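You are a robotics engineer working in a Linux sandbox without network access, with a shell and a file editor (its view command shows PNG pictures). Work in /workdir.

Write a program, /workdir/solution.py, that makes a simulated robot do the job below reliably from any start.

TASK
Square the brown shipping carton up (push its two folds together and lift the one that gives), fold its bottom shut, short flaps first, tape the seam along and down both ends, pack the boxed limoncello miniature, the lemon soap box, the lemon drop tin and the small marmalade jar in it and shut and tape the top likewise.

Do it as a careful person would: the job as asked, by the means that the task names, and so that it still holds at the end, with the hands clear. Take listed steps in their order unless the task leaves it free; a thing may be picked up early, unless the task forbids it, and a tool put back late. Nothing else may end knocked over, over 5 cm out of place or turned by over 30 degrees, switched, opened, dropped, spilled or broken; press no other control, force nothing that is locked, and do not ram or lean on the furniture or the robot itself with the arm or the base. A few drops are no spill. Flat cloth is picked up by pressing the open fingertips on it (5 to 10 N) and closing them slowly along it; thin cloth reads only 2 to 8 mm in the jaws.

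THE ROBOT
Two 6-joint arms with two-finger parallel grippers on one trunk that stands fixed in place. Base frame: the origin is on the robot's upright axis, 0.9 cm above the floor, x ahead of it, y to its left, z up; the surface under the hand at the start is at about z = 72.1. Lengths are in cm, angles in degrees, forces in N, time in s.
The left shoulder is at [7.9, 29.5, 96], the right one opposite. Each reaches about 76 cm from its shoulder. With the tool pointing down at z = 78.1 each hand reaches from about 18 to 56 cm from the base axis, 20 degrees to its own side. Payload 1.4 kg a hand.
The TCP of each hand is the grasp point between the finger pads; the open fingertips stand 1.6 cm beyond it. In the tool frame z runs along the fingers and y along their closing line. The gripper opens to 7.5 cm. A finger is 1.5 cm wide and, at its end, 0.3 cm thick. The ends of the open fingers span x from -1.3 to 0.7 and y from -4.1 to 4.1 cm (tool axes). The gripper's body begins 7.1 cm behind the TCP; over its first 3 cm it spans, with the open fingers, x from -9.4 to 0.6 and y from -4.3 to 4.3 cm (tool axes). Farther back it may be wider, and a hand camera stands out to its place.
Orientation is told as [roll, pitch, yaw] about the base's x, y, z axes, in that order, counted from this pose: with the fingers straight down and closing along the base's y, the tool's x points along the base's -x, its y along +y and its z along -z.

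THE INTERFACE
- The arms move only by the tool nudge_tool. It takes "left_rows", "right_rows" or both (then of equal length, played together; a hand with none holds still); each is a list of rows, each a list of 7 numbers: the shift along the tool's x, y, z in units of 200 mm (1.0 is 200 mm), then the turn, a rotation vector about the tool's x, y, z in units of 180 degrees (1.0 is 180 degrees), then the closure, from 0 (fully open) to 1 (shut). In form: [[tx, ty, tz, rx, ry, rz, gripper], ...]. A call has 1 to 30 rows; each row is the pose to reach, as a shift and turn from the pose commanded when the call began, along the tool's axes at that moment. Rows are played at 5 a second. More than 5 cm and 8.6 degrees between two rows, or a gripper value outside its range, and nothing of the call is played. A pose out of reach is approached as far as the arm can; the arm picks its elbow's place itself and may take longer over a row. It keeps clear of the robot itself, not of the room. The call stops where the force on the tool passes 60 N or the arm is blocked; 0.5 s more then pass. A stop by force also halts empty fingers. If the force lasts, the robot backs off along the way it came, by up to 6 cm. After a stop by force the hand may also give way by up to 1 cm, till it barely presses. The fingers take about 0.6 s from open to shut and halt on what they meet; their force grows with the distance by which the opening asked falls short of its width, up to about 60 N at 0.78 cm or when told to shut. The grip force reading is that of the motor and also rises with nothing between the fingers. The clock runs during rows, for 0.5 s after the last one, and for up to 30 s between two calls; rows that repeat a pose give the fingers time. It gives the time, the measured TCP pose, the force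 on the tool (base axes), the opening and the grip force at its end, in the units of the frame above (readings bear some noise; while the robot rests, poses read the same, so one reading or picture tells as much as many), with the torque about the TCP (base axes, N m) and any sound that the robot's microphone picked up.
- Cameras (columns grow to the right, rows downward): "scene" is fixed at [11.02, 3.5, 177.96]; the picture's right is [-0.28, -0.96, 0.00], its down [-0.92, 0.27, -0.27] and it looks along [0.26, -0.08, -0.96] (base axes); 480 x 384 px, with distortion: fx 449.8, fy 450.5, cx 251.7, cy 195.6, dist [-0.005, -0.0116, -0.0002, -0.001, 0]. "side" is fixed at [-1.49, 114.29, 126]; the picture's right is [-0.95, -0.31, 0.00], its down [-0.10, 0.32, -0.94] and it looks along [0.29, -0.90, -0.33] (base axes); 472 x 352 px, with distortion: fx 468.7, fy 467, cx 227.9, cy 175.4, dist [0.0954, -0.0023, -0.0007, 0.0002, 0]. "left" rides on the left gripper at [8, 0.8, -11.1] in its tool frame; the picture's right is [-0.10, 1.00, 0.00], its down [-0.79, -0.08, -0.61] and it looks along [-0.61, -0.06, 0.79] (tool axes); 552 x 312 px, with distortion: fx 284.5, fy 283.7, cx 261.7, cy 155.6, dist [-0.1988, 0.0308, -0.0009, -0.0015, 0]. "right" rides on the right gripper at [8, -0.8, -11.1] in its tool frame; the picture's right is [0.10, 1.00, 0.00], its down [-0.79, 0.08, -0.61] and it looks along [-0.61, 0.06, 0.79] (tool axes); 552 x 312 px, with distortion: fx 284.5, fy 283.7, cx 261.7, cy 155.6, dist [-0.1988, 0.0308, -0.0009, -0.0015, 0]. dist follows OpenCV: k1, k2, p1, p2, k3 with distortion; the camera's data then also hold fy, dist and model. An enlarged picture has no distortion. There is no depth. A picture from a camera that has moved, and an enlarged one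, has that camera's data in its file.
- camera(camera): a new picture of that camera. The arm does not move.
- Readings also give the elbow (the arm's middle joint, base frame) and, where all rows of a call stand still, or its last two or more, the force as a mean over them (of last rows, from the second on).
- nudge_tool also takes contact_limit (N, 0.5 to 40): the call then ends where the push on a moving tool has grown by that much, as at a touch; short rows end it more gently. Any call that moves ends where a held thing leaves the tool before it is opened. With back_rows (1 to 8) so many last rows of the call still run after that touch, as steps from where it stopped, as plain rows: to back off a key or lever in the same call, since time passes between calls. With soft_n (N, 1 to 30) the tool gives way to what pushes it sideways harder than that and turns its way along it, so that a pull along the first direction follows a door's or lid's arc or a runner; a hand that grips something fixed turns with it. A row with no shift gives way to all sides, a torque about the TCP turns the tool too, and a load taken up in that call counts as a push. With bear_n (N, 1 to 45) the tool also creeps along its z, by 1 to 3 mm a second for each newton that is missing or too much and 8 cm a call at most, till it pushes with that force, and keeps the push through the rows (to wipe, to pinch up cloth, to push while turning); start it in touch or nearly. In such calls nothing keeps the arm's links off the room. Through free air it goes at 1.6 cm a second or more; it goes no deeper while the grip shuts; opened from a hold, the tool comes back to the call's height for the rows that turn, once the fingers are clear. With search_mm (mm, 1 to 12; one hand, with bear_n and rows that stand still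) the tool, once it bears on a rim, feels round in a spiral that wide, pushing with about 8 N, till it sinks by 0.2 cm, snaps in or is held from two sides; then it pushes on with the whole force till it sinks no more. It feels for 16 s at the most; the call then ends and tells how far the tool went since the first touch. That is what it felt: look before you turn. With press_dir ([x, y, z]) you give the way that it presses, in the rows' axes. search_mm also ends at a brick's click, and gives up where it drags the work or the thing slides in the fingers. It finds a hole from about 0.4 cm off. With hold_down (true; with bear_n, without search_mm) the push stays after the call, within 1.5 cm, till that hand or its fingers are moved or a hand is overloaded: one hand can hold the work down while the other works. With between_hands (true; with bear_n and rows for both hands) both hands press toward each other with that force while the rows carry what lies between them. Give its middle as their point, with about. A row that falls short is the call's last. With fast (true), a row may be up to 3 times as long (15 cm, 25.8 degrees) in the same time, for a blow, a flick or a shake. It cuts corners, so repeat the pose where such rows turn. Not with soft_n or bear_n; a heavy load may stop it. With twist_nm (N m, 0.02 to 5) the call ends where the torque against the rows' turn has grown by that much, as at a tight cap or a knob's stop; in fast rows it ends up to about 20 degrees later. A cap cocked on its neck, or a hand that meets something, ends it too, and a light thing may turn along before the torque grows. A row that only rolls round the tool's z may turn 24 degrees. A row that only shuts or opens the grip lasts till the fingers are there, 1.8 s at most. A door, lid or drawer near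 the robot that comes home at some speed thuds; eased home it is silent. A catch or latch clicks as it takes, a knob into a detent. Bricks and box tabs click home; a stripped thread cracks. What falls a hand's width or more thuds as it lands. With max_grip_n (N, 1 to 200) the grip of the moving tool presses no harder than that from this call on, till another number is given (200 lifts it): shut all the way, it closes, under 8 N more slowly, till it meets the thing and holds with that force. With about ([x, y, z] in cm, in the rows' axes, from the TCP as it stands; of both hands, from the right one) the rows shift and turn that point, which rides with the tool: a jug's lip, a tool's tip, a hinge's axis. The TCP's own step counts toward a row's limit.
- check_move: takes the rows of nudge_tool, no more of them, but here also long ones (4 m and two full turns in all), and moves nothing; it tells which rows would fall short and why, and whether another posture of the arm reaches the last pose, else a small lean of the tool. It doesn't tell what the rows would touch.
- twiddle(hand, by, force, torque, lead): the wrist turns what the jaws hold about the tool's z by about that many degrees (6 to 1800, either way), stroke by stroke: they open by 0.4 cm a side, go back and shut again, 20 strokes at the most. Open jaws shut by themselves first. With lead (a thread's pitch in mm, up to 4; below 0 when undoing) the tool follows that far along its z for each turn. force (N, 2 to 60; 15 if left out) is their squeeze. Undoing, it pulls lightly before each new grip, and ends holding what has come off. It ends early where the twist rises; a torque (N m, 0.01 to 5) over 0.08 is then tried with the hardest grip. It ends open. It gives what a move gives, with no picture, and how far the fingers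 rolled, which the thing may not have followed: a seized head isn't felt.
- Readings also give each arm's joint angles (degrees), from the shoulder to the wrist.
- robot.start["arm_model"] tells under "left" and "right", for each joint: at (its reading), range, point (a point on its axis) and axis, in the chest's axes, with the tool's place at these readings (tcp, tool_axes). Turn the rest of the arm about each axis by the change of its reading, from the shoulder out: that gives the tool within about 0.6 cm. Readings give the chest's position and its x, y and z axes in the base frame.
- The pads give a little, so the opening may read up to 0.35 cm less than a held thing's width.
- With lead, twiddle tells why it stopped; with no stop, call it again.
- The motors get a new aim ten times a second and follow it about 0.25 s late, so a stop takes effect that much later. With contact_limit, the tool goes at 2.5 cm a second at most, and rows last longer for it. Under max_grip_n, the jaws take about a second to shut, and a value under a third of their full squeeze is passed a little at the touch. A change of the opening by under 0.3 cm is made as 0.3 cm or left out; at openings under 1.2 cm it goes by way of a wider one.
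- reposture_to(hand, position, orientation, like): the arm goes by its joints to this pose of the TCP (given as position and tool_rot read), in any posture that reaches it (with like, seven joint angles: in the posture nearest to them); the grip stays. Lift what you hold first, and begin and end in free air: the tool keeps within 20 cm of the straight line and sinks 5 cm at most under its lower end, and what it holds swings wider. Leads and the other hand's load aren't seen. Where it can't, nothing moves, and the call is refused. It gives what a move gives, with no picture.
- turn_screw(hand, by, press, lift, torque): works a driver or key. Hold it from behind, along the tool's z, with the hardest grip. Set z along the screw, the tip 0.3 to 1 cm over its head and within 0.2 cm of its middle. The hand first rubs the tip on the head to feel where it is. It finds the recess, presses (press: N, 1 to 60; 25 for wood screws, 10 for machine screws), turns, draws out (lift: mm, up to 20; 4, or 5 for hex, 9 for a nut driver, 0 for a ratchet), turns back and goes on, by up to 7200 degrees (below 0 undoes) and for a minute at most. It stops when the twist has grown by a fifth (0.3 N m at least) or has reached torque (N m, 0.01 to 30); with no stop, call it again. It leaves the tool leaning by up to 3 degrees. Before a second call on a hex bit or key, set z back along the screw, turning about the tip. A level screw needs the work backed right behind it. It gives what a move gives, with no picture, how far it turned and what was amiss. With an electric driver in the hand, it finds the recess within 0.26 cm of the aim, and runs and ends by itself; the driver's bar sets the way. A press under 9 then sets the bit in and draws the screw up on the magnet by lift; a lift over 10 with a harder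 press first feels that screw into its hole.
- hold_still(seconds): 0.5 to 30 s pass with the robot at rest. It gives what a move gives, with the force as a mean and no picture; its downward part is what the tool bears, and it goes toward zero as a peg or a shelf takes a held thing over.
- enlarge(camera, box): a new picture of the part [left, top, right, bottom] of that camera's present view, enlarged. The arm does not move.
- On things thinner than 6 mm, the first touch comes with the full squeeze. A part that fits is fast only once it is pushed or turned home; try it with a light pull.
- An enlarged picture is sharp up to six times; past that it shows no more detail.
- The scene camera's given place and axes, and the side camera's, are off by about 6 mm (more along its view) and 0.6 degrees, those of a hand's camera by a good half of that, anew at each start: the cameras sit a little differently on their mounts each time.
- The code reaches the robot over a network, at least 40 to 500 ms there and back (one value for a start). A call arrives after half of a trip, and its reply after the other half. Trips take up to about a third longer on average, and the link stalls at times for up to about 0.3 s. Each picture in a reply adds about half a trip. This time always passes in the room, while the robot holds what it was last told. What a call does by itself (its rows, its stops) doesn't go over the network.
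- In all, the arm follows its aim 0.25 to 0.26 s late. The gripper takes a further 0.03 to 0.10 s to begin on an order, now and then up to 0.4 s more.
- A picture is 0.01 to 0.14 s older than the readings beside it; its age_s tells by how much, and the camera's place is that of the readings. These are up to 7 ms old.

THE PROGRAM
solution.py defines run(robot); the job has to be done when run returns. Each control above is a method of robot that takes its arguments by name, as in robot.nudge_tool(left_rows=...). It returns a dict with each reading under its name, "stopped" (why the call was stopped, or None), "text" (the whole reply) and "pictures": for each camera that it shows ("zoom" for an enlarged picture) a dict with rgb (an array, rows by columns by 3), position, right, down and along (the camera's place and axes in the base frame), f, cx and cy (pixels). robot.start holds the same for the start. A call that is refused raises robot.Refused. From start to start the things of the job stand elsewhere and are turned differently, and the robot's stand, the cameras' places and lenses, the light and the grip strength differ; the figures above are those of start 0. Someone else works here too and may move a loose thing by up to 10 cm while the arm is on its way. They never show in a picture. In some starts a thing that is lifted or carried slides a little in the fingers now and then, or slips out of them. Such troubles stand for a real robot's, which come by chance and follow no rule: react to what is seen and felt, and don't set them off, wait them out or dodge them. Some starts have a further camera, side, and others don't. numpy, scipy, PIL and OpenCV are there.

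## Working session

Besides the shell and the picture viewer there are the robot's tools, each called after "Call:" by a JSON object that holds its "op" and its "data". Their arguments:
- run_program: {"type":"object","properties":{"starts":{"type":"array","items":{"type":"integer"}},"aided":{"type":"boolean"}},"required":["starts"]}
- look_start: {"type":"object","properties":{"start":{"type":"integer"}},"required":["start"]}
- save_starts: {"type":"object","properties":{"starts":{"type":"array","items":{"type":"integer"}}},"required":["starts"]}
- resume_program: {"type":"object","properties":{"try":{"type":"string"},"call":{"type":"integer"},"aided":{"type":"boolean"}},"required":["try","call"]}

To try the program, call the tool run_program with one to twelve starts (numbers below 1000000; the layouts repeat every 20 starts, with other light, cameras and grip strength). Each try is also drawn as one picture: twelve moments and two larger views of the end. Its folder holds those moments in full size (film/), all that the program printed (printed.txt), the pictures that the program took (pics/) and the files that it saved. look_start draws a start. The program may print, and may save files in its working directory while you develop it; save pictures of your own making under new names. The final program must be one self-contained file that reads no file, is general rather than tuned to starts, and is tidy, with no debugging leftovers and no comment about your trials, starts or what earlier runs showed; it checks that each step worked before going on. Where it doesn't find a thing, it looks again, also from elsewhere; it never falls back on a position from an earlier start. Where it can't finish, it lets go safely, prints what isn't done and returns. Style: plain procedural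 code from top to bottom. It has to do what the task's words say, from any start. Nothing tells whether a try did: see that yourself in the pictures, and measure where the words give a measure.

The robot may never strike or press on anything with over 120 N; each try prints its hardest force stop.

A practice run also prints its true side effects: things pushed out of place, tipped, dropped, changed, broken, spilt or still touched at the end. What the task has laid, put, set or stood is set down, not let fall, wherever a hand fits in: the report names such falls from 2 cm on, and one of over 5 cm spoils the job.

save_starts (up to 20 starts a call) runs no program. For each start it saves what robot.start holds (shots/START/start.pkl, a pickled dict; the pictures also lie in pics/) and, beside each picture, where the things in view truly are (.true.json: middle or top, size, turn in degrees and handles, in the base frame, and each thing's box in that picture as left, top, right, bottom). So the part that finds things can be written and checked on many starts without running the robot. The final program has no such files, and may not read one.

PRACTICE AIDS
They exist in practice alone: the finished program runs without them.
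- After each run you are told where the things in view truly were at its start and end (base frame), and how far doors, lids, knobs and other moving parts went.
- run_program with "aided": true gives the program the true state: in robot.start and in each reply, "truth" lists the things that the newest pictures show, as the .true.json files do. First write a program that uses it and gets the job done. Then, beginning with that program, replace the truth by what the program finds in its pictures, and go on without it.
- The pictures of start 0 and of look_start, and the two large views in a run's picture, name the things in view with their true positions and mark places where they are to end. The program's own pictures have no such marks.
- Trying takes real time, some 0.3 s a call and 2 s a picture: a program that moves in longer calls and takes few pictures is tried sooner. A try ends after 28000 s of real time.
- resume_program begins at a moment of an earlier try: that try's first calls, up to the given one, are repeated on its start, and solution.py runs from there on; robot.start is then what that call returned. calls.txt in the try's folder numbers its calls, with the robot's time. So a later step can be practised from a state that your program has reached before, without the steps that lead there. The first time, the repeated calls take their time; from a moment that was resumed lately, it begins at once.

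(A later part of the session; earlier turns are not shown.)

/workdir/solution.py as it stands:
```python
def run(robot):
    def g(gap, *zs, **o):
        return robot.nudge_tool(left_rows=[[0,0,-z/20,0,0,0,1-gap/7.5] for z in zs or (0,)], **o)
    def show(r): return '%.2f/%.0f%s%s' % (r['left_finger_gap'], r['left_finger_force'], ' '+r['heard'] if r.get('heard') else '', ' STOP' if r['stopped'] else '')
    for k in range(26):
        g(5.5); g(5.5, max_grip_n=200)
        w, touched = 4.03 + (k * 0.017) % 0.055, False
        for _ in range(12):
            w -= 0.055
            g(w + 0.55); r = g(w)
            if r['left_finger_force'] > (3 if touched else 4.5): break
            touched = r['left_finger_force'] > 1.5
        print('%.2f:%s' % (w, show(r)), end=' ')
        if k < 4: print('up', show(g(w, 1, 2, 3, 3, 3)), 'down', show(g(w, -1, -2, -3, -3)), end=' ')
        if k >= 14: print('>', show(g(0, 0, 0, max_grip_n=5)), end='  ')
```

```bash
cd /workdir && wc -l src/*.py tools/*.py exp/all.py && cat src/dev.py && cat exp/all.py && cat tools/build.py
```

```text
   410 src/base.py
    92 src/close.py
   226 src/dev.py
   113 src/find.py
   395 src/handle.py
    76 src/main.py
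   183 src/pack.py
   160 src/plan.py
   191 src/see.py
    94 src/spot.py
   171 src/square.py
   157 src/survey.py
   221 src/tape.py
    17 tools/aa.py
    13 tools/build.py
    20 tools/cal0.py
    16 tools/cal1.py
    20 tools/cal2.py
    10 tools/cal3.py
     8 tools/cal4.py
    33 tools/dry.py
     5 tools/film.py
    18 tools/fs.py
     8 tools/gg.py
     9 tools/last.py
     7 tools/lb.py
     7 tools/lc.py
    10 tools/lg.py
    39 tools/lib.py
     8 tools/lq.py
     8 tools/lt.py
    26 tools/maps.py
    17 tools/mont.py
    22 tools/sc.py
    49 tools/sim.py
    14 tools/stiff.py
    12 tools/sub.py
    11 tools/sv.py
    20 tools/tips.py
     8 tools/tl.py
    12 tools/ts.py
    16 tools/tv.py
    10 exp/all.py
  2962 total
# ---------------------------------------------------------------- development aids
import pickle, time, os
np.set_printoptions(precision=2, suppress=True, linewidth=200)
TRUTH = {}


class Spy:
    def __init__(self, robot):
        self.r = robot; self.start = robot.start; self.Refused = robot.Refused; self.n = 0; self.log = []
        self.keep(robot.start)
    def keep(self, reply):
        for t in reply.get('truth') or []:
            TRUTH[t['name'].replace('brown shipping ', '')] = dict(t, call=self.n)
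    def __getattr__(self, name):
        def call(**k):
            self.n += 1
            reply = getattr(self.r, name)(**k)
            self.keep(reply)
            if 'left_position' in reply and 'aim' in S:
                self.log.append((self.n, {k: v for k, v in reply.items() if k not in ('pictures', 'text')}, dict(S['aim'])))
                if len(self.log) % 5 == 0 or 'out of reach' in reply['text']: pickle.dump(self.log, open('log.pkl', 'wb'))
            if name == 'check_move' and (falls_short(reply) or not S.get('checked')): S['checked'] = 1; print('   check', reply['text'][:300].replace('\n', ' | '))
            if name in ('nudge_tool', 'hold_still', 'reposture_to'):
                extra = [l for l in reply['text'].split('\n') if not l.startswith(('stops so far', 'clock', 'left_', 'right_', 'chest', 'left joints', 'right joints', 'heard: rip'))]
                if extra: print('   [%d]' % self.n, ' | '.join(extra))
            return reply
        return call


def show(tag, *hands):
    for h in hands or HANDS:
        M, A = measured(h), S['aim'][h]
        print('[%d] %s %s' % (S['robot'].n, tag, h[0]), fm(M[:3, 3]), 'err', fm(M[:3, 3] - A[:3, 3]), 'rot', fm(rotvec(M[:3, :3] @ A[:3, :3].T), 0), 'F', fm(force(h), 0), 'gap', gap(h))


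def raw_project(c, P):
    d = np.asarray(P, float) - c['position']
    z = d @ c['along']
    return vec(c['cx'] + c['f'] * (d @ c['right']) / z, c['cy'] + c['f'] * (d @ c['down']) / z), z


def peek(cam, centre, radius):
    c = S['cams'][cam]
    (u, v), z = raw_project(c, centre)
    h, w = c['shape']
    a = min(c['f'] * radius / z, w / 2); b = a * h / w
    u = np.clip(u, a, w - a); v = np.clip(v, b, h - b)
    return S['robot'].enlarge(camera=cam, box=[int(u - a), int(v - b), int(u + a), int(v + b)])['pictures']['zoom']


def tstate(tag='', gun=False):
    n = S['robot'].n
    out = []
    for k, t in TRUTH.items():
        if t['call'] != n: continue
        if k == 'carton' or (gun and k == 'blue tape gun'): out.append('%s %s yaw %g tilt %s' % (k, fm(t['centre']), t.get('yaw'), t.get('tilt')))
        elif 'now' in t and abs(t['now']) > 1.0 and k not in ('carton back wall',): out.append('%s=%g' % (''.join(w[0] if i else w[:2] for i, w in enumerate(k.split()[1:3])), t['now']))
    print('[%d] %s truth:' % (n, tag), '; '.join(out))


def checkpoint(name):
    note(S['robot'].hold_still(seconds=0.5))
    pickle.dump(({k: v for k, v in S.items() if k not in ('robot', 'whole')}, TRUTH, S['robot'].n), open('ck_%s.pkl' % name, 'wb'))
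    print('CHECKPOINT', name, 'call', S['robot'].n, 'clock', S['reading']['clock'])


def dev_begin(robot, state=None):
    spy = Spy(robot)
    if state and robot.start['clock'] > 0:
        import base64, zlib
        s, t, n = min((pickle.loads(zlib.decompress(base64.b64decode(x))) for x in state), key=lambda c: abs(c[0]['reading']['clock'] - robot.start['clock']))
        S.clear(); S.update(s); TRUTH.update(t); spy.n = n; S['robot'] = spy
        note(robot.start)
    else:
        begin(spy)
        S['cams'] = {k: dict({a: b for a, b in p.items() if a != 'rgb'}, shape=p['rgb'].shape[:2]) for k, p in robot.start['pictures'].items()}
    S['verbose'] = 1; S['legs'] = SEE_LEGS
    return spy


def carton0():
    t = TRUTH['carton']
    return pose([t['centre'][0], t['centre'][1], t['foot_top_z'][0]], rot(UP, t['yaw']))


def tip(p, R, off=(0, 0, 1.6)):
    return pose(np.asarray(p, float) - R @ np.asarray(off, float), R)


def chk(hand, Ts):
    r = [solve_arm(hand, T) for T in (Ts if isinstance(Ts, list) else [Ts])]
    k = int(np.argmin([a[1] for a in r]))
    if r[k][1] < 3: print('!! reach', hand, k, r[k][0], round(r[k][1], 1))
    return Ts


def fm(v, n=1):
    return '(' + ' '.join('%.*f' % (n, a) for a in np.ravel(v)) + ')'


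def lean(d, t):
    return unit(d) * math.sin(math.radians(t)) - UP * math.cos(math.radians(t))





def gun0():
    t = TRUTH['blue tape gun']
    return pose([t['centre'][0], t['centre'][1], t['foot_top_z'][0]], rot(UP, t['yaw'])) @ pose((3.8, 0.93, 0))


def true_carton(tag=None):
    """(K, angle, folds) from the newest truth."""
    if not TRUTH: return
    n = max(t['call'] for k, t in TRUTH.items() if k.startswith('carton ') and 'now' in t)
    seen = {k: t for k, t in TRUTH.items() if t['call'] == n and k.startswith('carton') and 'centre' in t and 'leaflet' not in k}
    folds = {tuple(k.split()[1:3]): t['now'] for k, t in TRUTH.items() if k.endswith('flap')}
    key = lambda k: 'front' if k == 'carton' else k.split()[1] if k.endswith('wall') else tuple(k.split()[1:3])
    def res(x):
        P = panels(pose(x[:3], from_rotvec(x[3:6])), x[6], folds); r = []
        for k, t in seen.items():
            r += list(P[key(k)][0][:3, 3] - t['centre'])
            if k.endswith('flap'): r += list(8 * (P[key(k)][0][:3, 0] * ENDS[key(k)[1]] - t['axis']))
            if k.endswith('wall'): r += [x[6] - (180 - t['now'] if 'back' in k else t['now'])]
        return np.array(r)
    c = np.mean([t['centre'] for t in seen.values()], 0); best = None
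    for R in Rotation.create_group('O'):
        s = optimize.least_squares(res, np.r_[c, np.degrees(R.as_rotvec()), 60], max_nfev=40)
        if best is None or s.cost < best.cost: best = s
        if best.cost < 0.3: break
    x = best.x; K = pose(x[:3], from_rotvec(x[3:6]))
    if 'carton' not in S: S['things']['carton'] = list(panels(K, x[6], folds).values())
    if tag is not None:
        print('[%d] %s carton' % (S['robot'].n, tag), fm(x[:3]), 'e az %.0f z %.2f' % (heading(K[:3, 0]), K[2, 0]), 'fz %.2f nz %.2f' % (K[2, 1], K[2, 2]), 'ang %.1f' % x[6], 'cost %.2f' % best.cost if best.cost > .3 else '',
              ' '.join('%s%s=%.0f' % (key(k)[0][0], key(k)[1][0], t['now']) for k, t in seen.items() if k.endswith('flap') and abs(t['now']) > 1))
    return K, x[6], folds


def shot(centre=None, radius=24, cam='side'):
    if centre is None: centre = np.mean([b[0][:3, 3] for b in S['things']['carton']], 0)
    if TRUTH and S.get('verbose', 0) > 1: peek(cam if cam in S['cams'] else 'scene', centre, radius)


def true_things():
    S['table'] = TRUTH['carton']['foot_top_z'][0] if 'carton' in TRUTH else TRUTH['carton left wall']['centre'][2] - 0.8
    for k, t in TRUTH.items():
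        if 'size' in t and 'centre' in t and k != 'carton': S['things'][k] = [(pose(t['centre'], rot(UP, t['yaw'])), np.array(t['size']) / 2)]
    S['verbose'] = True


def dbg(tag, hand, spot=TIP, C=np.eye(4), end='\n'):
    print(tag, hand[0], fm(at(inv(C) @ measured(hand), spot), 2 if tag else 1) + fm(force(hand), 0), end=end)


def dbg_choice(hand, path, settings):
    if S.get('verbose', 0) > 2:
        room, free = clearance(hand, path, **settings)
        print('   choose', hand[0], 'free %.1f@%d room %.0f' % (free.min(), free.argmin(), room.min()), 'z', fm(path[-1, :3, 2], 2), 'q', fm(solve_arm(hand, path[-1])[0], 0))


def fl():
    return ' '.join('%s%s=%.0f' % (k.split()[1][0], k.split()[2][0], t['now']) for k, t in sorted(TRUTH.items()) if k.endswith('flap') and abs(t['now']) > 2 and t['call'] >= S['robot'].n - 1)


def inspect(hand, target, normal, far=(18, 30)):
    q = np.random.default_rng(0).uniform((-60, -30, 25, -80, 10, -110), (85, 90, 160, 80, 170, 110), (400000, 6))
    T = tool_pose(hand, q)
    sight = target - T[:, :3, 3] - T[:, :3, :3] @ vec(8, 0, -11.1)
    d = np.linalg.norm(sight, axis=1)
    good = ((T[:, :3, :3] @ unit((-0.42, 0, 0.9)) * sight).sum(1) > 0.985 * d) & (d > far[0]) & (d < far[1])
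    T, m = T[good], -(sight @ normal / d)[good]
    m[clearance(hand, T)[1] < 3.5] = -9
    travel(hand, T[np.argmax(m)], 7.5); cv2.imwrite('leg_%04d.png' % S['robot'].n, look(hand)['rgb'][:, :, ::-1])


def limit(hand, T, opening, boxes):
    _, m, r = arm_balls(hand, T, opening)
    d = {k: box_distance(m, b) - r for k, b in boxes.items()}
    return ' '.join('%s:%d=%.1f' % (k if isinstance(k, str) else k[0] + k[1][0].upper(), d[k].argmin() - PALM, d[k].min()) for k in sorted(d, key=lambda k: d[k].min())[:3])


TRUE_NAME = {'limoncello': 'boxed limoncello miniature', 'soap box': 'lemon soap box', 'tin': 'lemon drop tin', 'jar': 'small marmalade jar'}


def true_good(name, say=False):
    if not TRUTH: return
    t = TRUTH[TRUE_NAME[name]]
    G = pose(vec(*t['centre'][:2], t['foot_top_z'][0]) + S.get('bias', 0), rot(UP, t['yaw']))
    if say: print('   true', name, fm(G[:3, 3]), 'in carton', fm(at(inv(S['carton']), G[:3, 3])), 'tilt', t['tilt'], 'age', S['robot'].n - t['call'])
    return G


def slim(view):
    return {k: (v.astype(np.uint8) if k == 'rgb' else v) for k, v in view.items() if k not in ('warmth', 'light')}


def keep_sight(views, *args):
    pickle.dump(([slim(v) for v in views], args, {k: v for k, v in S.items() if k not in ('robot', 'whole', 'reading')}, TRUTH, S['robot'].n), open('sight_%04d.pkl' % S['robot'].n, 'wb'))


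def keep_close(view, name, before, score, G):
    pickle.dump((slim(view), name, before, TRUTH, S['table']), open('close_%04d.pkl' % S['robot'].n, 'wb'))
    print('   close', name, '%.2f' % score, fm(G[:2, 3] - before[:2, 3]), '%.0f' % apart(G, before)[1])


def dbg_sight(flaps, share, wide):
    import sys
    line = '[%d] %s: %s a%.0f %s sh%.2f%s' % (S['robot'].n, S.pop('did', sys._getframe(2).f_code.co_name), fm(carton_place(), 0), S['angle'], fm([S['folds'][f] for f in flaps], 0) if flaps else '', share, ' WIDE%d' % wide * int(wide > 0))
    if TRUTH:
        K, angle, folds = true_carton(); S.setdefault('bias', S['carton'][:3, 3] - K[:3, 3]); d, a = apart(shifted(K, S['bias']), S['carton'])
        line += ' | a%.0f %s' % (angle, ' '.join('%s%s=%.0f' % (f[0][0], f[1][0], v) for f, v in sorted(folds.items()) if f in flaps or abs(v - S['folds'].get(f, 0)) > 3)) + (' OFF %.1f %.0f' % (d, a)) * int(d > 1 or a > 3)
    print(line)


def whence(e):
    import traceback
    return '   FAILED [%d] ' % S['robot'].n + ' < '.join('%s:%d' % (f.name, f.lineno) for f in traceback.extract_tb(e.__traceback__)[:0:-1])


def look_at_legs(end):
    if not S.get('legs'): return
    for hand, s in (('left', -1), ('right', 1)):
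        try:
            inspect(hand, seam_point(end, s * 11, -3), s * S['carton'][:3, 0], (15, 30)); park(hand)
        except Failed: pass
#use base plan see spot find survey square handle tape close pack main dev
whole_job = run
SEE_LEGS = True
def run(robot):
    import sys, contextlib
    with open('log.txt', 'w', buffering=1) as f, contextlib.redirect_stdout(f):
        try: whole_job(robot)
        except Exception as e: print('CRASH', repr(e), whence(e))
    lines = open('log.txt').read().split('\n')
    print('\n'.join(l[:150] for l in lines if l.startswith(('Trouble', 'CRASH', 'Not done', 'The carton'))))
"""build.py exp/x.py [checkpoint.pkl]: solution.py = library + experiment"""
import sys,base64,zlib,re
exp=open(sys.argv[1]).read()
m=re.match(r'#use (.*)',exp)
parts=m.group(1).split() if m else ['base','dev']
out=''.join(open(f'/workdir/src/{p}.py').read()+'\n' for p in parts)
import pickle
def slim(f):
    s,t,n=pickle.load(open('/workdir/runs/'+f+'.pkl','rb')); s['reading']={'clock':s['reading']['clock']}; print(f,'call',n); return pickle.dumps((s,t,n))
state=repr([base64.b64encode(zlib.compress(slim(f))).decode() for f in sys.argv[2:]])
out+=f'STATE = {state}\n'+exp
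compile(out,'solution.py','exec')
open('/workdir/solution.py','w').write(out)
```

```bash
cd /workdir && cat tools/sim.py tools/dry.py tools/dryall.sh
```

```text
"""stand-in world for planning tests: exec after lib.py"""
import inspect as _i
LOG=[]
def _who():
    f=sys._getframe(2)
    while f.f_code.co_name in('choose','choose_pair','best_hand','<dictcomp>','<listcomp>'): f=f.f_back
    return f.f_code.co_name
def dbg_choice(hand,path,settings):
    room,free=clearance(hand,path,**settings); CAND.append((_who(),hand,free.min(),room.min(),path[0]))
CAND=[]
_travel=travel
def travel(hand,goal,*a):
    c=[(sum(apart(goal,x[4]))-0.01*min(x[2],x[3]/6),x) for x in CAND if x[1]==hand]
    if c and min(k for k,x in c)<20:
        LOG.append(min(c,key=lambda k:k[0])[1][:4]); CAND[:]=[x for x in CAND if x[1]!=hand and x[0] in('push_flaps','lay_carton','bend_over')]
    _travel(hand,goal,*a)
class Ideal:
    def __init__(s,st): s.start=st; s.n=0
    def __getattr__(s,n):
        def c(**k):
            s.n+=1; r=dict(s.start); r['text']='clock'; r['heard']='rip'+' snap'*(sys._getframe(3).f_locals.get('tilt',0)>0)
            for h in HANDS:
                T=S['sent'][h]; r[h+'_position']=list(T[:3,3]); r[h+'_tool_rot']=list(Rotation.from_matrix(T[:3,:3]@FINGERS_DOWN).as_euler('xyz',degrees=True)); r[h+'_finger_gap']=S['gap'][h]
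            return r
        return c
def nothing(*a,**k): return ''
shot=true_carton=checkpoint=fl=dbg=look=nothing
def see_carton(*a,**k): return S['carton']
def see_flat_carton(*a,**k): park(*HANDS)
def seek(name,*a,**k): return S['poses'][name]
def world(s,things=True):
    V,T,L=survey_of(s); S['robot']=Ideal(S['robot'].start); TRUTH.clear(); TRUTH.update(T); z=S['table']=L['ctr'][2]; LOG.clear()
    F,(yaw,d)=pickle.load(open(f'/workdir/tools/sv{s}.pkl','rb')); S['edge']=toward(yaw),d
    S['sizes']=dict(GOODS)
    if things:
        for n in GOODS: note_thing(n,true_good(n))
        for n in ('leaflet','board'): note_thing(n,F[n])
        note_thing('gun',gun0() if 'blue tape gun' in TRUTH else F['gun'])
    note_carton(*opened(pose(L['ctr'],rot(UP,L['yaw'])),2)); park(*HANDS)
def top_view(extra=()):
    im=np.full(MAP.shape[:2]+(3,),255,np.uint8); n,d=S['edge']; t=np.cross(UP,n); cv2.line(im,mp(d*n+100*t),mp(d*n-100*t),(255,0,255),1)
    for y in (30,-30): cv2.circle(im,mp((6,y)),105,(0,200,0),1)
    for b in boxes_but('carton')+[PLATE]: cv2.polylines(im,[cv2.convexHull(np.array([mp(p) for p in at(b[0],CUBE*b[1])]))],True,(0,0,0),1)
    for pts,c in extra: cv2.polylines(im,[cv2.convexHull(np.array([mp(p) for p in pts]))],True,c,1)
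    return im
def tape_shows(e): return True
_n=[0]
def rips_heard(): _n[0]+=9; return _n[0]
look_at_legs=nothing
import os,sys,traceback
os.environ['PARTS']='base plan see spot find survey square handle tape close pack main dev'
exec(open('/workdir/tools/lib.py').read()); exec(open('/workdir/tools/sim.py').read())
def see_carton(*a,**k):
    park(*HANDS)
    d=S.pop('did','')
    if d.startswith('carry') and V: say('   ',d)
_tp=taping_place
def taping_place(e):
    p=_tp(e); say(fm(p,0),'%.1f/%.0f'%CAND[-1][2:4],end=' '); return p
_tr=transfer
def transfer(hand,name,place,start,end,wary):
    G=S['poses'][name]; R=G[:3,:3].T@start[:3,:3]
    b=[x for k,t in S['things'].items() if k!=name for x in t]
    m=[merits(hand,raised(hand,T[None],r),enough=1.5,opening=o,boxes=b,touching=True,partner=False)[0] for T,r,o in ((start,(0,3,7),7.5),(end,(0,5,10),GOODS[name][1]+1))]
    if os.environ.get('P'): say('%s.%s(%.1f %.1f p%.0f t%.0f)'%(name[:3],hand[0],*m,math.degrees(math.atan2(R[2,0],-R[2,2])),math.degrees(math.asin(R[2,1]))),end=' ')
    return _tr(hand,name,place,start,end,wary)
def see_close(*a): return True
def see_thing(n): park(*HANDS)
_gap=gap
def gap(hand):
    f=sys._getframe(1)
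    return GOODS[f.f_locals['name']][1] if f.f_code.co_name=='transfer' else GUN_HANDLE if f.f_code.co_name in ('take_gun','swing_gun') else 0.25 if f.f_code.co_name=='carry_carton' else _gap(hand)
say=print; V=int(os.environ.get('V',0))
if not V: print=nothing
for s in map(int,sys.argv[1:]):
    world(s); S['gun home']=S['poses']['gun']; S['verbose']=V; t=time.time()
    C=bench_frame(); note_carton(*opened(bench_pose(squaring_place(vec(*C[:2,3],heading(C[:3,0])))[0]),90)); err=''
    for st in STEPS[2:]:
        try: st[1](*st[2:])
        except Exception as e:
            err='FAILED '+repr(e)+' < '.join('%s:%d'%(f.name,f.lineno) for f in traceback.extract_tb(e.__traceback__)[:0:-1]); break
    say(s,'%.0fs'%(time.time()-t),S['robot'].n,' '.join('%s.%s(%.1f,%.0f)'%(w,h[0],f,r) for w,h,f,r in LOG if (f<0.4-0.8*(w=='bend') or r<7) and w!='squaring_hands'),err,flush=True)
cd /workdir; (V=1 python3 tools/dry.py 0 1 2 3 4 5 6 7 8 9 > /tmp/d1.txt 2>&1 & V=1 python3 tools/dry.py 10 11 12 13 14 15 16 17 18 19 > /tmp/d2.txt 2>&1; wait); cat /tmp/d1.txt /tmp/d2.txt | grep -E 'hold|^[0-9]+ [0-9]+s' | awk '/hold /{for(i=1;i<=NF;i++) if($i=="hold") printf "%s/%s/%s ", $(i+1),$(i+3),$(i+5); next}{print}' | cut -c1-220
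```

```bash
cd /workdir && cat src/base.py
```

```text
import itertools
import math

import cv2
import numpy as np
from scipy import ndimage, optimize
from scipy.spatial.transform import Rotation

HANDS = ('left', 'right')
SIDE = {'left': 1.0, 'right': -1.0}
FEET = {hand: np.array([6, 30 * SIDE[hand], 96]) for hand in HANDS}
UP = np.array([0.0, 0.0, 1.0])
FINGERS_DOWN = np.diag([-1.0, 1.0, -1.0])
FULL_GAP, BENCH_HEIGHT = 7.5, 72.6
S = {}


class Failed(Exception):
    """A step could not be done."""


class Slipped(Failed):
    """What a hand held has left it."""


# ---------------------------------------------------------------- poses

def vec(*a):
    return np.array(a, float)


def unit(v):
    v = np.asarray(v, float)
    return v / (np.linalg.norm(v) + 1e-12)


def rot(axis, degrees):
    return cv2.Rodrigues(unit(axis) * math.radians(degrees))[0]


def rotvec(R):
    return np.degrees(Rotation.from_matrix(R).as_rotvec())


def from_rotvec(v):
    return cv2.Rodrigues(np.radians(np.asarray(v, float)))[0]


def pose(p=(0, 0, 0), R=np.eye(3)):
    """A 4 x 4 pose, or a stack of them."""
    T = np.zeros(np.broadcast_shapes(np.shape(p)[:-1], np.shape(R)[:-2]) + (4, 4))
    T[..., :3, :3], T[..., :3, 3], T[..., 3, 3] = R, p, 1
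    return T


def inv(T):
    return pose(-T[:3, :3].T @ T[:3, 3], T[:3, :3].T)


def at(T, p):
    return np.asarray(p, float) @ T[:3, :3].T + T[:3, 3]


def shifted(T, d):
    return pose(T[:3, 3] + d, T[:3, :3])


def turned(T, point, axis, degrees):
    R = rot(axis, degrees)
    return pose(point + R @ (T[:3, 3] - point), R @ T[:3, :3])


def axes(z, x):
    """Rotation whose z is given and whose x is as near as possible to the given one."""
    z = unit(z)
    x = unit(np.asarray(x, float) - z * np.dot(x, z))
    return np.column_stack([x, np.cross(z, x), z])


def down(yaw=0.0):
    return rot(UP, yaw) @ FINGERS_DOWN


def heading(v):
    return math.degrees(math.atan2(v[1], v[0]))


def toward(degrees):
    return vec(math.cos(math.radians(degrees)), math.sin(math.radians(degrees)), 0)


def wrap(a, period=360.0):
    return (a + period / 2) % period - period / 2


def between(A, B, t):
    return pose(A[:3, 3] * (1 - t) + B[:3, 3] * t, A[:3, :3] @ from_rotvec(t * rotvec(A[:3, :3].T @ B[:3, :3])))


def apart(A, B):
    return np.linalg.norm(A[:3, 3] - B[:3, 3]), np.linalg.norm(rotvec(A[:3, :3].T @ B[:3, :3]))


# ---------------------------------------------------------------- the arms

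JOINT_RANGE = np.array([[-148, 173], [-88, 118], [24, 175], [-88, 88], [2, 178], [-118, 118]], float)
UPPER_ARM, FOREARM, ELBOW_OFFSET, WRIST_LINK = 26.4, 25.22, 13.76, 7.4
JOINT_STIFFNESS = vec(80, 80, 80, 10, 10, 10)
MOST_LAG, MOST_GIVE = vec(4, 4, 4, 12, 12, 8), 32
TIP = vec(0.5, 0, 1.6)
SAG = vec(0, 2.5, 0.3, 4.5, 3, 0)
WRIST_IN_TOOL = vec(-4.4, 0, -16.63)


def solve_arm(hand, T):
    """Joint angles, the least room to a joint's end (degrees) and points of the arm, for one tool pose or many."""
    side, foot = SIDE[hand], FEET[hand]
    x, y, z = T[..., :3, 0], T[..., :3, 1], T[..., :3, 2]
    wrist = T[..., :3, 3] + T[..., :3, :3] @ WRIST_IN_TOOL
    azimuth = np.arctan2(wrist[..., 1] - foot[1], wrist[..., 0] - foot[0])
    out = np.stack([np.cos(azimuth), np.sin(azimuth), 0 * azimuth], -1)
    across = np.stack([-out[..., 1], out[..., 0], out[..., 2]], -1)

    def way(angle):
        return out * np.sin(angle)[..., None] + UP * np.cos(angle)[..., None]

    lean = np.arcsin(np.clip((z * across).sum(-1), -1, 1))
    pitch = np.arctan2((z * out).sum(-1), z[..., 2]) % (2 * math.pi)
    shoulder = foot + 2 * out
    bend = wrist - WRIST_LINK * way(pitch)
    r, h = ((bend - shoulder) * out).sum(-1), bend[..., 2] - foot[2]
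    span = np.hypot(r, h)
    knee = np.arccos(np.clip((span ** 2 - UPPER_ARM ** 2 - FOREARM ** 2) / (2 * UPPER_ARM * FOREARM), -1, 1))
    lift = np.arctan2(r, h) - np.arctan2(FOREARM * np.sin(knee), UPPER_ARM + FOREARM * np.cos(knee))
    back = way(pitch + math.pi / 2)
    roll = np.arctan2((back * y).sum(-1), (back * x).sum(-1))
    knee = knee + math.radians(ELBOW_OFFSET)
    q = np.degrees(np.stack([-side * azimuth, lift, knee, pitch - lift - knee, math.pi / 2 + side * lean, side * roll], -1))
    ends = JOINT_RANGE + np.abs(S['offsets'][hand])[:, None] * (1, -1)
    room = np.minimum(np.minimum(q - ends[:, 0], ends[:, 1] - q).min(-1), 6 * (UPPER_ARM + FOREARM - span))
    elbow = shoulder + UPPER_ARM * way(lift)
    crook = elbow + 6 * way(lift + knee - math.pi / 2) + 3 * way(lift + knee)
    return q, room, np.stack([shoulder, elbow, crook, bend, bend - 5.5 * back, wrist - 6 * back, wrist], -2)


ARM_CHAIN = np.array([(1 - t) * np.eye(7)[a] + t * np.eye(7)[b] for a, b, ts in (
    (0, 1, (0.4, 0.6, 0.8, 1)), (2, 3, (0, 0.2, 0.4, 0.6, 0.8, 1)), (4, 5, (0.3, 1)), (5, 6, (1,))) for t in ts])
ARM_RADII = vec(3.8, 3.8, 4, 4.8, 4.2, 3.6, 3.4, 3.4, 3.6, 4.2, 3, 3.7, 3.5)
PLATE = (pose((4, 0, 82.2)), vec(12, 42, 3.3))


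FINGER = np.array([(0.45, 1.4, 0.2), (0.3, 0, 0.3), (-1, 0, 0.3), (-1.8, -0.9, 0.4), (0.1, -1.8, 0.55), (-2.6, -1.8, 0.55), (-0.1, -2.8, 0.7),
                   (-3.6, -2.8, 0.7), (-0.3, -3.8, 0.9), (-2.3, -3.8, 0.9), (-4.6, -3.8, 0.9), (-6.3, -5, 1), (-0.5, -6, 1.2), (-3, -6, 1.2),
                   (-5.6, -6, 1.2), (-8.2, -6.2, 1.2)])
PALM = 2 * len(FINGER)


def hand_balls(hand, opening):
    """Balls (tool frame, with radius) that cover the hand: the fingers from their tips on, then from PALM on the rest."""
    balls = [(x, s * (opening / 2 + 0.8 * r), z, r) for x, z, r in FINGER for s in (1, -1)]
    balls += [(x, y, -7.8, 1.2) for x in (-0.5, -4.4, -8.3) for y in (-3.4, 0, 3.4)]
    balls += [(-4.4, 0, -10.5, 3.1), (-4.4, 0, -13.5, 3.1), (-8, 0, -9.8, 1.6)]
    balls += [(x, 0.8 * SIDE[hand], -12.4, r) for x, r in ((1, 0.9), (3.5, 0.9), (6, 0.9), (9, 2.0))]
    return np.array(balls)


def arm_balls(hand, T, opening, held=None):
    """Room to the joints' ends, and middles and radii of balls that cover hand, load and arm."""
    _, room, points = solve_arm(hand, T)
    local = hand_balls(hand, opening)
    if held is not None:
        local = np.vstack([local, held])
    middles = local[:, :3] @ np.swapaxes(T[..., :3, :3], -1, -2) + T[..., None, :3, 3]
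    return room, np.concatenate([middles, ARM_CHAIN @ points], -2), np.r_[local[:, 3], ARM_RADII]


def ball_distances(a, b):
    return np.sqrt(np.abs((a ** 2).sum(-1)[..., None] + (b ** 2).sum(-1)[..., None, :] - 2 * a @ np.swapaxes(b, -1, -2).copy()))


def arms_apart(left, right):
    (_, ours, radii), (_, theirs, _) = arm_balls('left', left, S['gap']['left']), arm_balls('right', right, S['gap']['right'])
    return (ball_distances(ours, theirs) - radii - radii[:, None]).min((-2, -1))


def box_distance(points, box):
    """How far points are outside a box (pose, half sizes); inside it, below zero."""
    T = np.asarray(box[0], points.dtype)[..., None, :3, :]
    x, y, z = (points[..., k] - T[..., k, 3] for k in range(3))
    a, b, c = (np.abs(x * T[..., 0, k] + y * T[..., 1, k] + z * T[..., 2, k]) - float(box[1][k]) for k in range(3))
    return np.sqrt(np.maximum(a, 0) ** 2 + np.maximum(b, 0) ** 2 + np.maximum(c, 0) ** 2) + np.minimum(np.maximum(np.maximum(a, b), c), 0)


def tool_pose(hand, q):
    """The tool pose at these joint angles, for one set or many."""
    side = SIDE[hand]
    q = np.radians(q)[..., None]
    out = np.cos(q[..., 0, :]) * vec(1, 0, 0) - side * np.sin(q[..., 0, :]) * vec(0, 1, 0)
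    across = np.cross(UP, out)
    upper, fore, link = [out * np.sin(a) + UP * np.cos(a) for a in (
        q[..., 1, :], q[..., 1:3, :].sum(-2) - math.radians(ELBOW_OFFSET), q[..., 1:4, :].sum(-2))]
    wrist = FEET[hand] + 2 * out + UPPER_ARM * upper + FOREARM * fore + WRIST_LINK * link
    z = link * np.sin(q[..., 4, :]) - side * across * np.cos(q[..., 4, :])
    back = np.cross(across, link)
    x = back * np.cos(q[..., 5, :]) - side * np.cross(z, back) * np.sin(q[..., 5, :])
    R = np.stack([x, np.cross(z, x), z], -1)
    return pose(wrist - R @ WRIST_IN_TOOL, R)


def eased(hand, T):
    """The poses, with the fingers tilted away from the shoulder as far as it takes to reach them with room to spare."""
    out = (T[..., :3, 3] - FEET[hand]) * vec(1, 1, 0)
    axis = np.cross(out, UP) / np.linalg.norm(out, axis=-1, keepdims=True)
    for _ in range(5):
        tilt = np.clip(0.5 * (9 - solve_arm(hand, T)[1]), 0, 6)[..., None] * axis
        T = pose(T[..., :3, 3], Rotation.from_rotvec(tilt.reshape(-1, 3), degrees=True).as_matrix().reshape(T[..., :3, :3].shape) @ T[..., :3, :3])
    return T


def jacobian(hand, q, point):
    """How far a point of the tool moves (m) for a radian of each joint."""
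    T = tool_pose(hand, q[..., None, :] + np.eye(7, 6) * math.degrees(1e-3))
    places = T[..., :3, :3] @ point + T[..., :3, 3]
    return (places[..., :6, :] - places[..., 6:, :]) * 10


def corrected(hand, T, sense=1):
    """The true pose for one that the motors read; with sense -1, the reverse."""
    q = solve_arm(hand, T)[0]
    return tool_pose(hand, q + sense * (S['offsets'][hand] - SAG * jacobian(hand, q, vec(-3, 0, -10))[..., 2]))


def within_range(hand, q):
    return tool_pose(hand, np.clip(q, *(JOINT_RANGE + (np.abs(S['offsets'][hand]) + 2)[:, None] * (1, -1)).T))


def off_plate(hand, T):
    _, middles, radii = arm_balls(hand, T, S['gap'][hand])
    return (box_distance(middles, PLATE) - radii).min(-1) >= 1.8


def reachable(hand, T):
    return (solve_arm(hand, T)[1] >= 1) & off_plate(hand, T)


def within_reach(hand, path):
    """The nearest poses that the arm can take."""
    T = np.array(path)
    for k in range(7):
        T[:, :3, 3] += np.outer(~off_plate(hand, T), (0.5 * (k > 2), 0, 0.5))
        T = within_range(hand, solve_arm(hand, T)[0])
    if np.abs(T - path).max() > 4 or not reachable(hand, T).all():
        print('   unreachable', *[(fm(T[:3, 3]), fm(solve_arm(hand, T)[0], 0), '%.0f' % solve_arm(hand, T)[1]) for T in path if not reachable(hand, T)][-1:])  #dev
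        raise Failed('the %s hand cannot reach where it should go' % hand)
    return T


def utmost(hand, T, *pushes):
    """The aim under which the soft arm, held at T, exerts as much as it can of these (force, point of the tool) pairs; and that share."""
    q = solve_arm(hand, T)[0]
    give = np.degrees(sum(jacobian(hand, q, point) @ push for push, point in pushes) / JOINT_STIFFNESS)
    whole = np.linalg.norm([give[..., 1:4].sum(-1), np.abs(give[..., 0]) + np.abs(give[..., 4]), give[..., 5]], axis=0)
    share = MOST_GIVE / np.maximum(np.maximum(whole, 1.3 * np.abs(give).max(-1)), MOST_GIVE)
    while True:
        aim = within_range(hand, q + share[..., None] * give)
        too_much = (share > 0) & ~reachable(hand, aim)
        if not too_much.any():
            return aim, share
        share = np.maximum(share - 0.1 * too_much, 0)


def pressing(hand, T, *pushes):
    return utmost(hand, T, *pushes)[0]


def note(reply):
    """Keeps the readings of a reply."""
    if 'left_position' in reply:
        S['reading'] = reply
    S['heard'] = S.get('heard', '') + str(reply.get('heard') or '')
    return reply


def read_pose(hand):
    r = S['reading']
    turn = Rotation.from_euler('xyz', r[hand + '_tool_rot'], degrees=True).as_matrix()
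    return pose(r[hand + '_position'], turn @ FINGERS_DOWN)


def measured(hand):
    return corrected(hand, read_pose(hand))


def gap(hand):
    return S['reading'][hand + '_finger_gap']


def grip_force(hand):
    return S['reading'][hand + '_finger_force']


def force(hand):
    return np.array(S['reading'][hand + '_force'], float)


def falls_short(reply):
    return 'short by' in reply['text']


def take_bearings(hand):
    """Makes the pose that a hand is in its commanded pose."""
    S['aim'][hand], S['sent'][hand] = measured(hand), read_pose(hand)
    try:
        note(S['robot'].reposture_to(hand=hand, position=S['reading'][hand + '_position'], orientation=S['reading'][hand + '_tool_rot']))
    except S['robot'].Refused as refusal:
        print('The', hand, 'arm stays as it is:', refusal)


def load_missing(hand):
    return S['held'][hand] is not None and min(gap(hand), grip_force(hand)) < 1.2


def check_loads():
    """A thing that has only settled in the fingers is gripped again after a moment; otherwise it has slipped out."""
    for hand in filter(load_missing, HANDS):
        note(S['robot'].hold_still(seconds=1.5))
        if load_missing(hand):
            S['held'][hand] = None
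            raise Slipped('a thing slipped out of the %s hand' % hand)


def play(paths, gaps=None, **options):
    """Plays tool poses (base frame, five a second)."""
    count = max(len(p) for p in paths.values())
    gaps = {hand: (gaps or {}).get(hand, S['gap'][hand]) for hand in paths}
    paths = {hand: within_reach(hand, path)[np.minimum(np.arange(count), len(path) - 1)] for hand, path in paths.items()}
    for first in range(0, count, 30):
        aims, rows = {hand: path[first:first + 30] for hand, path in paths.items()}, {}
        for hand, aim in aims.items():
            steps = inv(S['sent'][hand]) @ corrected(hand, aim, -1)
            closure = np.full(len(aim), np.clip(1 - gaps[hand] / FULL_GAP, 0, 1))
            rows[hand + '_rows'] = np.column_stack([steps[:, :3, 3] / 20, rotvec(steps[:, :3, :3]) / 180, closure]).tolist()
        if arms_apart(*(aims.get(hand, S['aim'][hand]) for hand in HANDS)).min() < 8 and falls_short(S['robot'].check_move(**rows)):
            raise Failed('the arms would meet')
        for hand, aim in aims.items():
            S['aim'][hand], S['sent'][hand], S['gap'][hand] = aim[-1], corrected(hand, aim[-1], -1), gaps[hand]
        reply = note(S['robot'].nudge_tool(**rows, **options))
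        if reply['stopped'] or falls_short(reply):
            for hand in paths:
                S['aim'][hand], S['sent'][hand] = measured(hand), read_pose(hand)
                if not reply['stopped']:
                    take_bearings(hand)
            if 'left the tool' not in reply['text']:
                raise Failed('a hand met something')
            check_loads()
            done = first + min(np.linalg.norm(aim - S['aim'][hand], axis=(1, 2)).argmin() for hand, aim in aims.items())
            return move(wait=2, **{hand: list(path[done:]) for hand, path in paths.items()})
        check_loads()


def move(speed=15.0, turn_speed=40.0, gaps=None, wait=0, options=None, **goals):
    """Takes one hand or both together along straight lines through the given poses."""
    goals = {hand: g if isinstance(g, list) else [g] for hand, g in goals.items()}
    paths = {hand: [] for hand in goals}
    last = {hand: S['aim'][hand] for hand in goals}
    for k in range(max(len(g) for g in goals.values())):
        ends = {hand: g[min(k, len(g) - 1)] for hand, g in goals.items()}
        lengths = [apart(last[hand], ends[hand]) for hand in goals]
        n = max(1, *(math.ceil(max(d * 5 / speed, a * 5 / turn_speed) - 1e-6) for d, a in lengths))
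        for hand in goals:
            paths[hand] += [between(last[hand], ends[hand], (i + 1) / n) for i in range(n)]
        last = ends
    for hand in goals:
        paths[hand] += [last[hand]] * wait
    play(paths, gaps, **(options or {}))


def follow(speed=6.0, **paths):
    """Goes through the poses one by one, each time aiming ahead by as much as the soft joints last fell short."""
    lag = {hand: np.zeros(6) for hand in paths}
    for step in zip(*paths.values()):
        move(speed, **{hand: within_range(hand, solve_arm(hand, T)[0] + lag[hand]) for hand, T in zip(paths, step)})
        for hand in paths:
            lag[hand] = np.clip(solve_arm(hand, S['aim'][hand])[0] - solve_arm(hand, measured(hand))[0], -MOST_LAG, MOST_LAG)


def grip(wait=3, options=None, **gaps):
    play({hand: [S['aim'][hand]] * wait for hand in gaps}, gaps, **(options or {}))


def release(hand, opening, way_out):
    """Lets the arm go slack, so that it won't jump, then opens the jaws and draws the hand away."""
    move(speed=6, **{hand: between(S['aim'][hand], measured(hand), 0.8)})
    S['held'][hand] = None
    grip(**{hand: min(opening, FULL_GAP)})
    move(speed=8, options={'max_grip_n': 200}, **{hand: list(way_out)})


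def begin(robot):
    S.clear()
    S['robot'] = robot
    note(robot.start)
    S['offsets'] = {hand: np.zeros(6) for hand in HANDS}
    S['mounts'] = {camera: np.eye(4) for camera in HANDS + ('scene',)}
    S['sent'] = {hand: read_pose(hand) for hand in HANDS}
    S['aim'] = {hand: measured(hand) for hand in HANDS}
    S['gap'] = {hand: FULL_GAP for hand in HANDS}
    S['held'] = {hand: None for hand in HANDS}
    S.update(things={}, poses={}, sizes={}, folds={}, table=BENCH_HEIGHT, taped=None)
```

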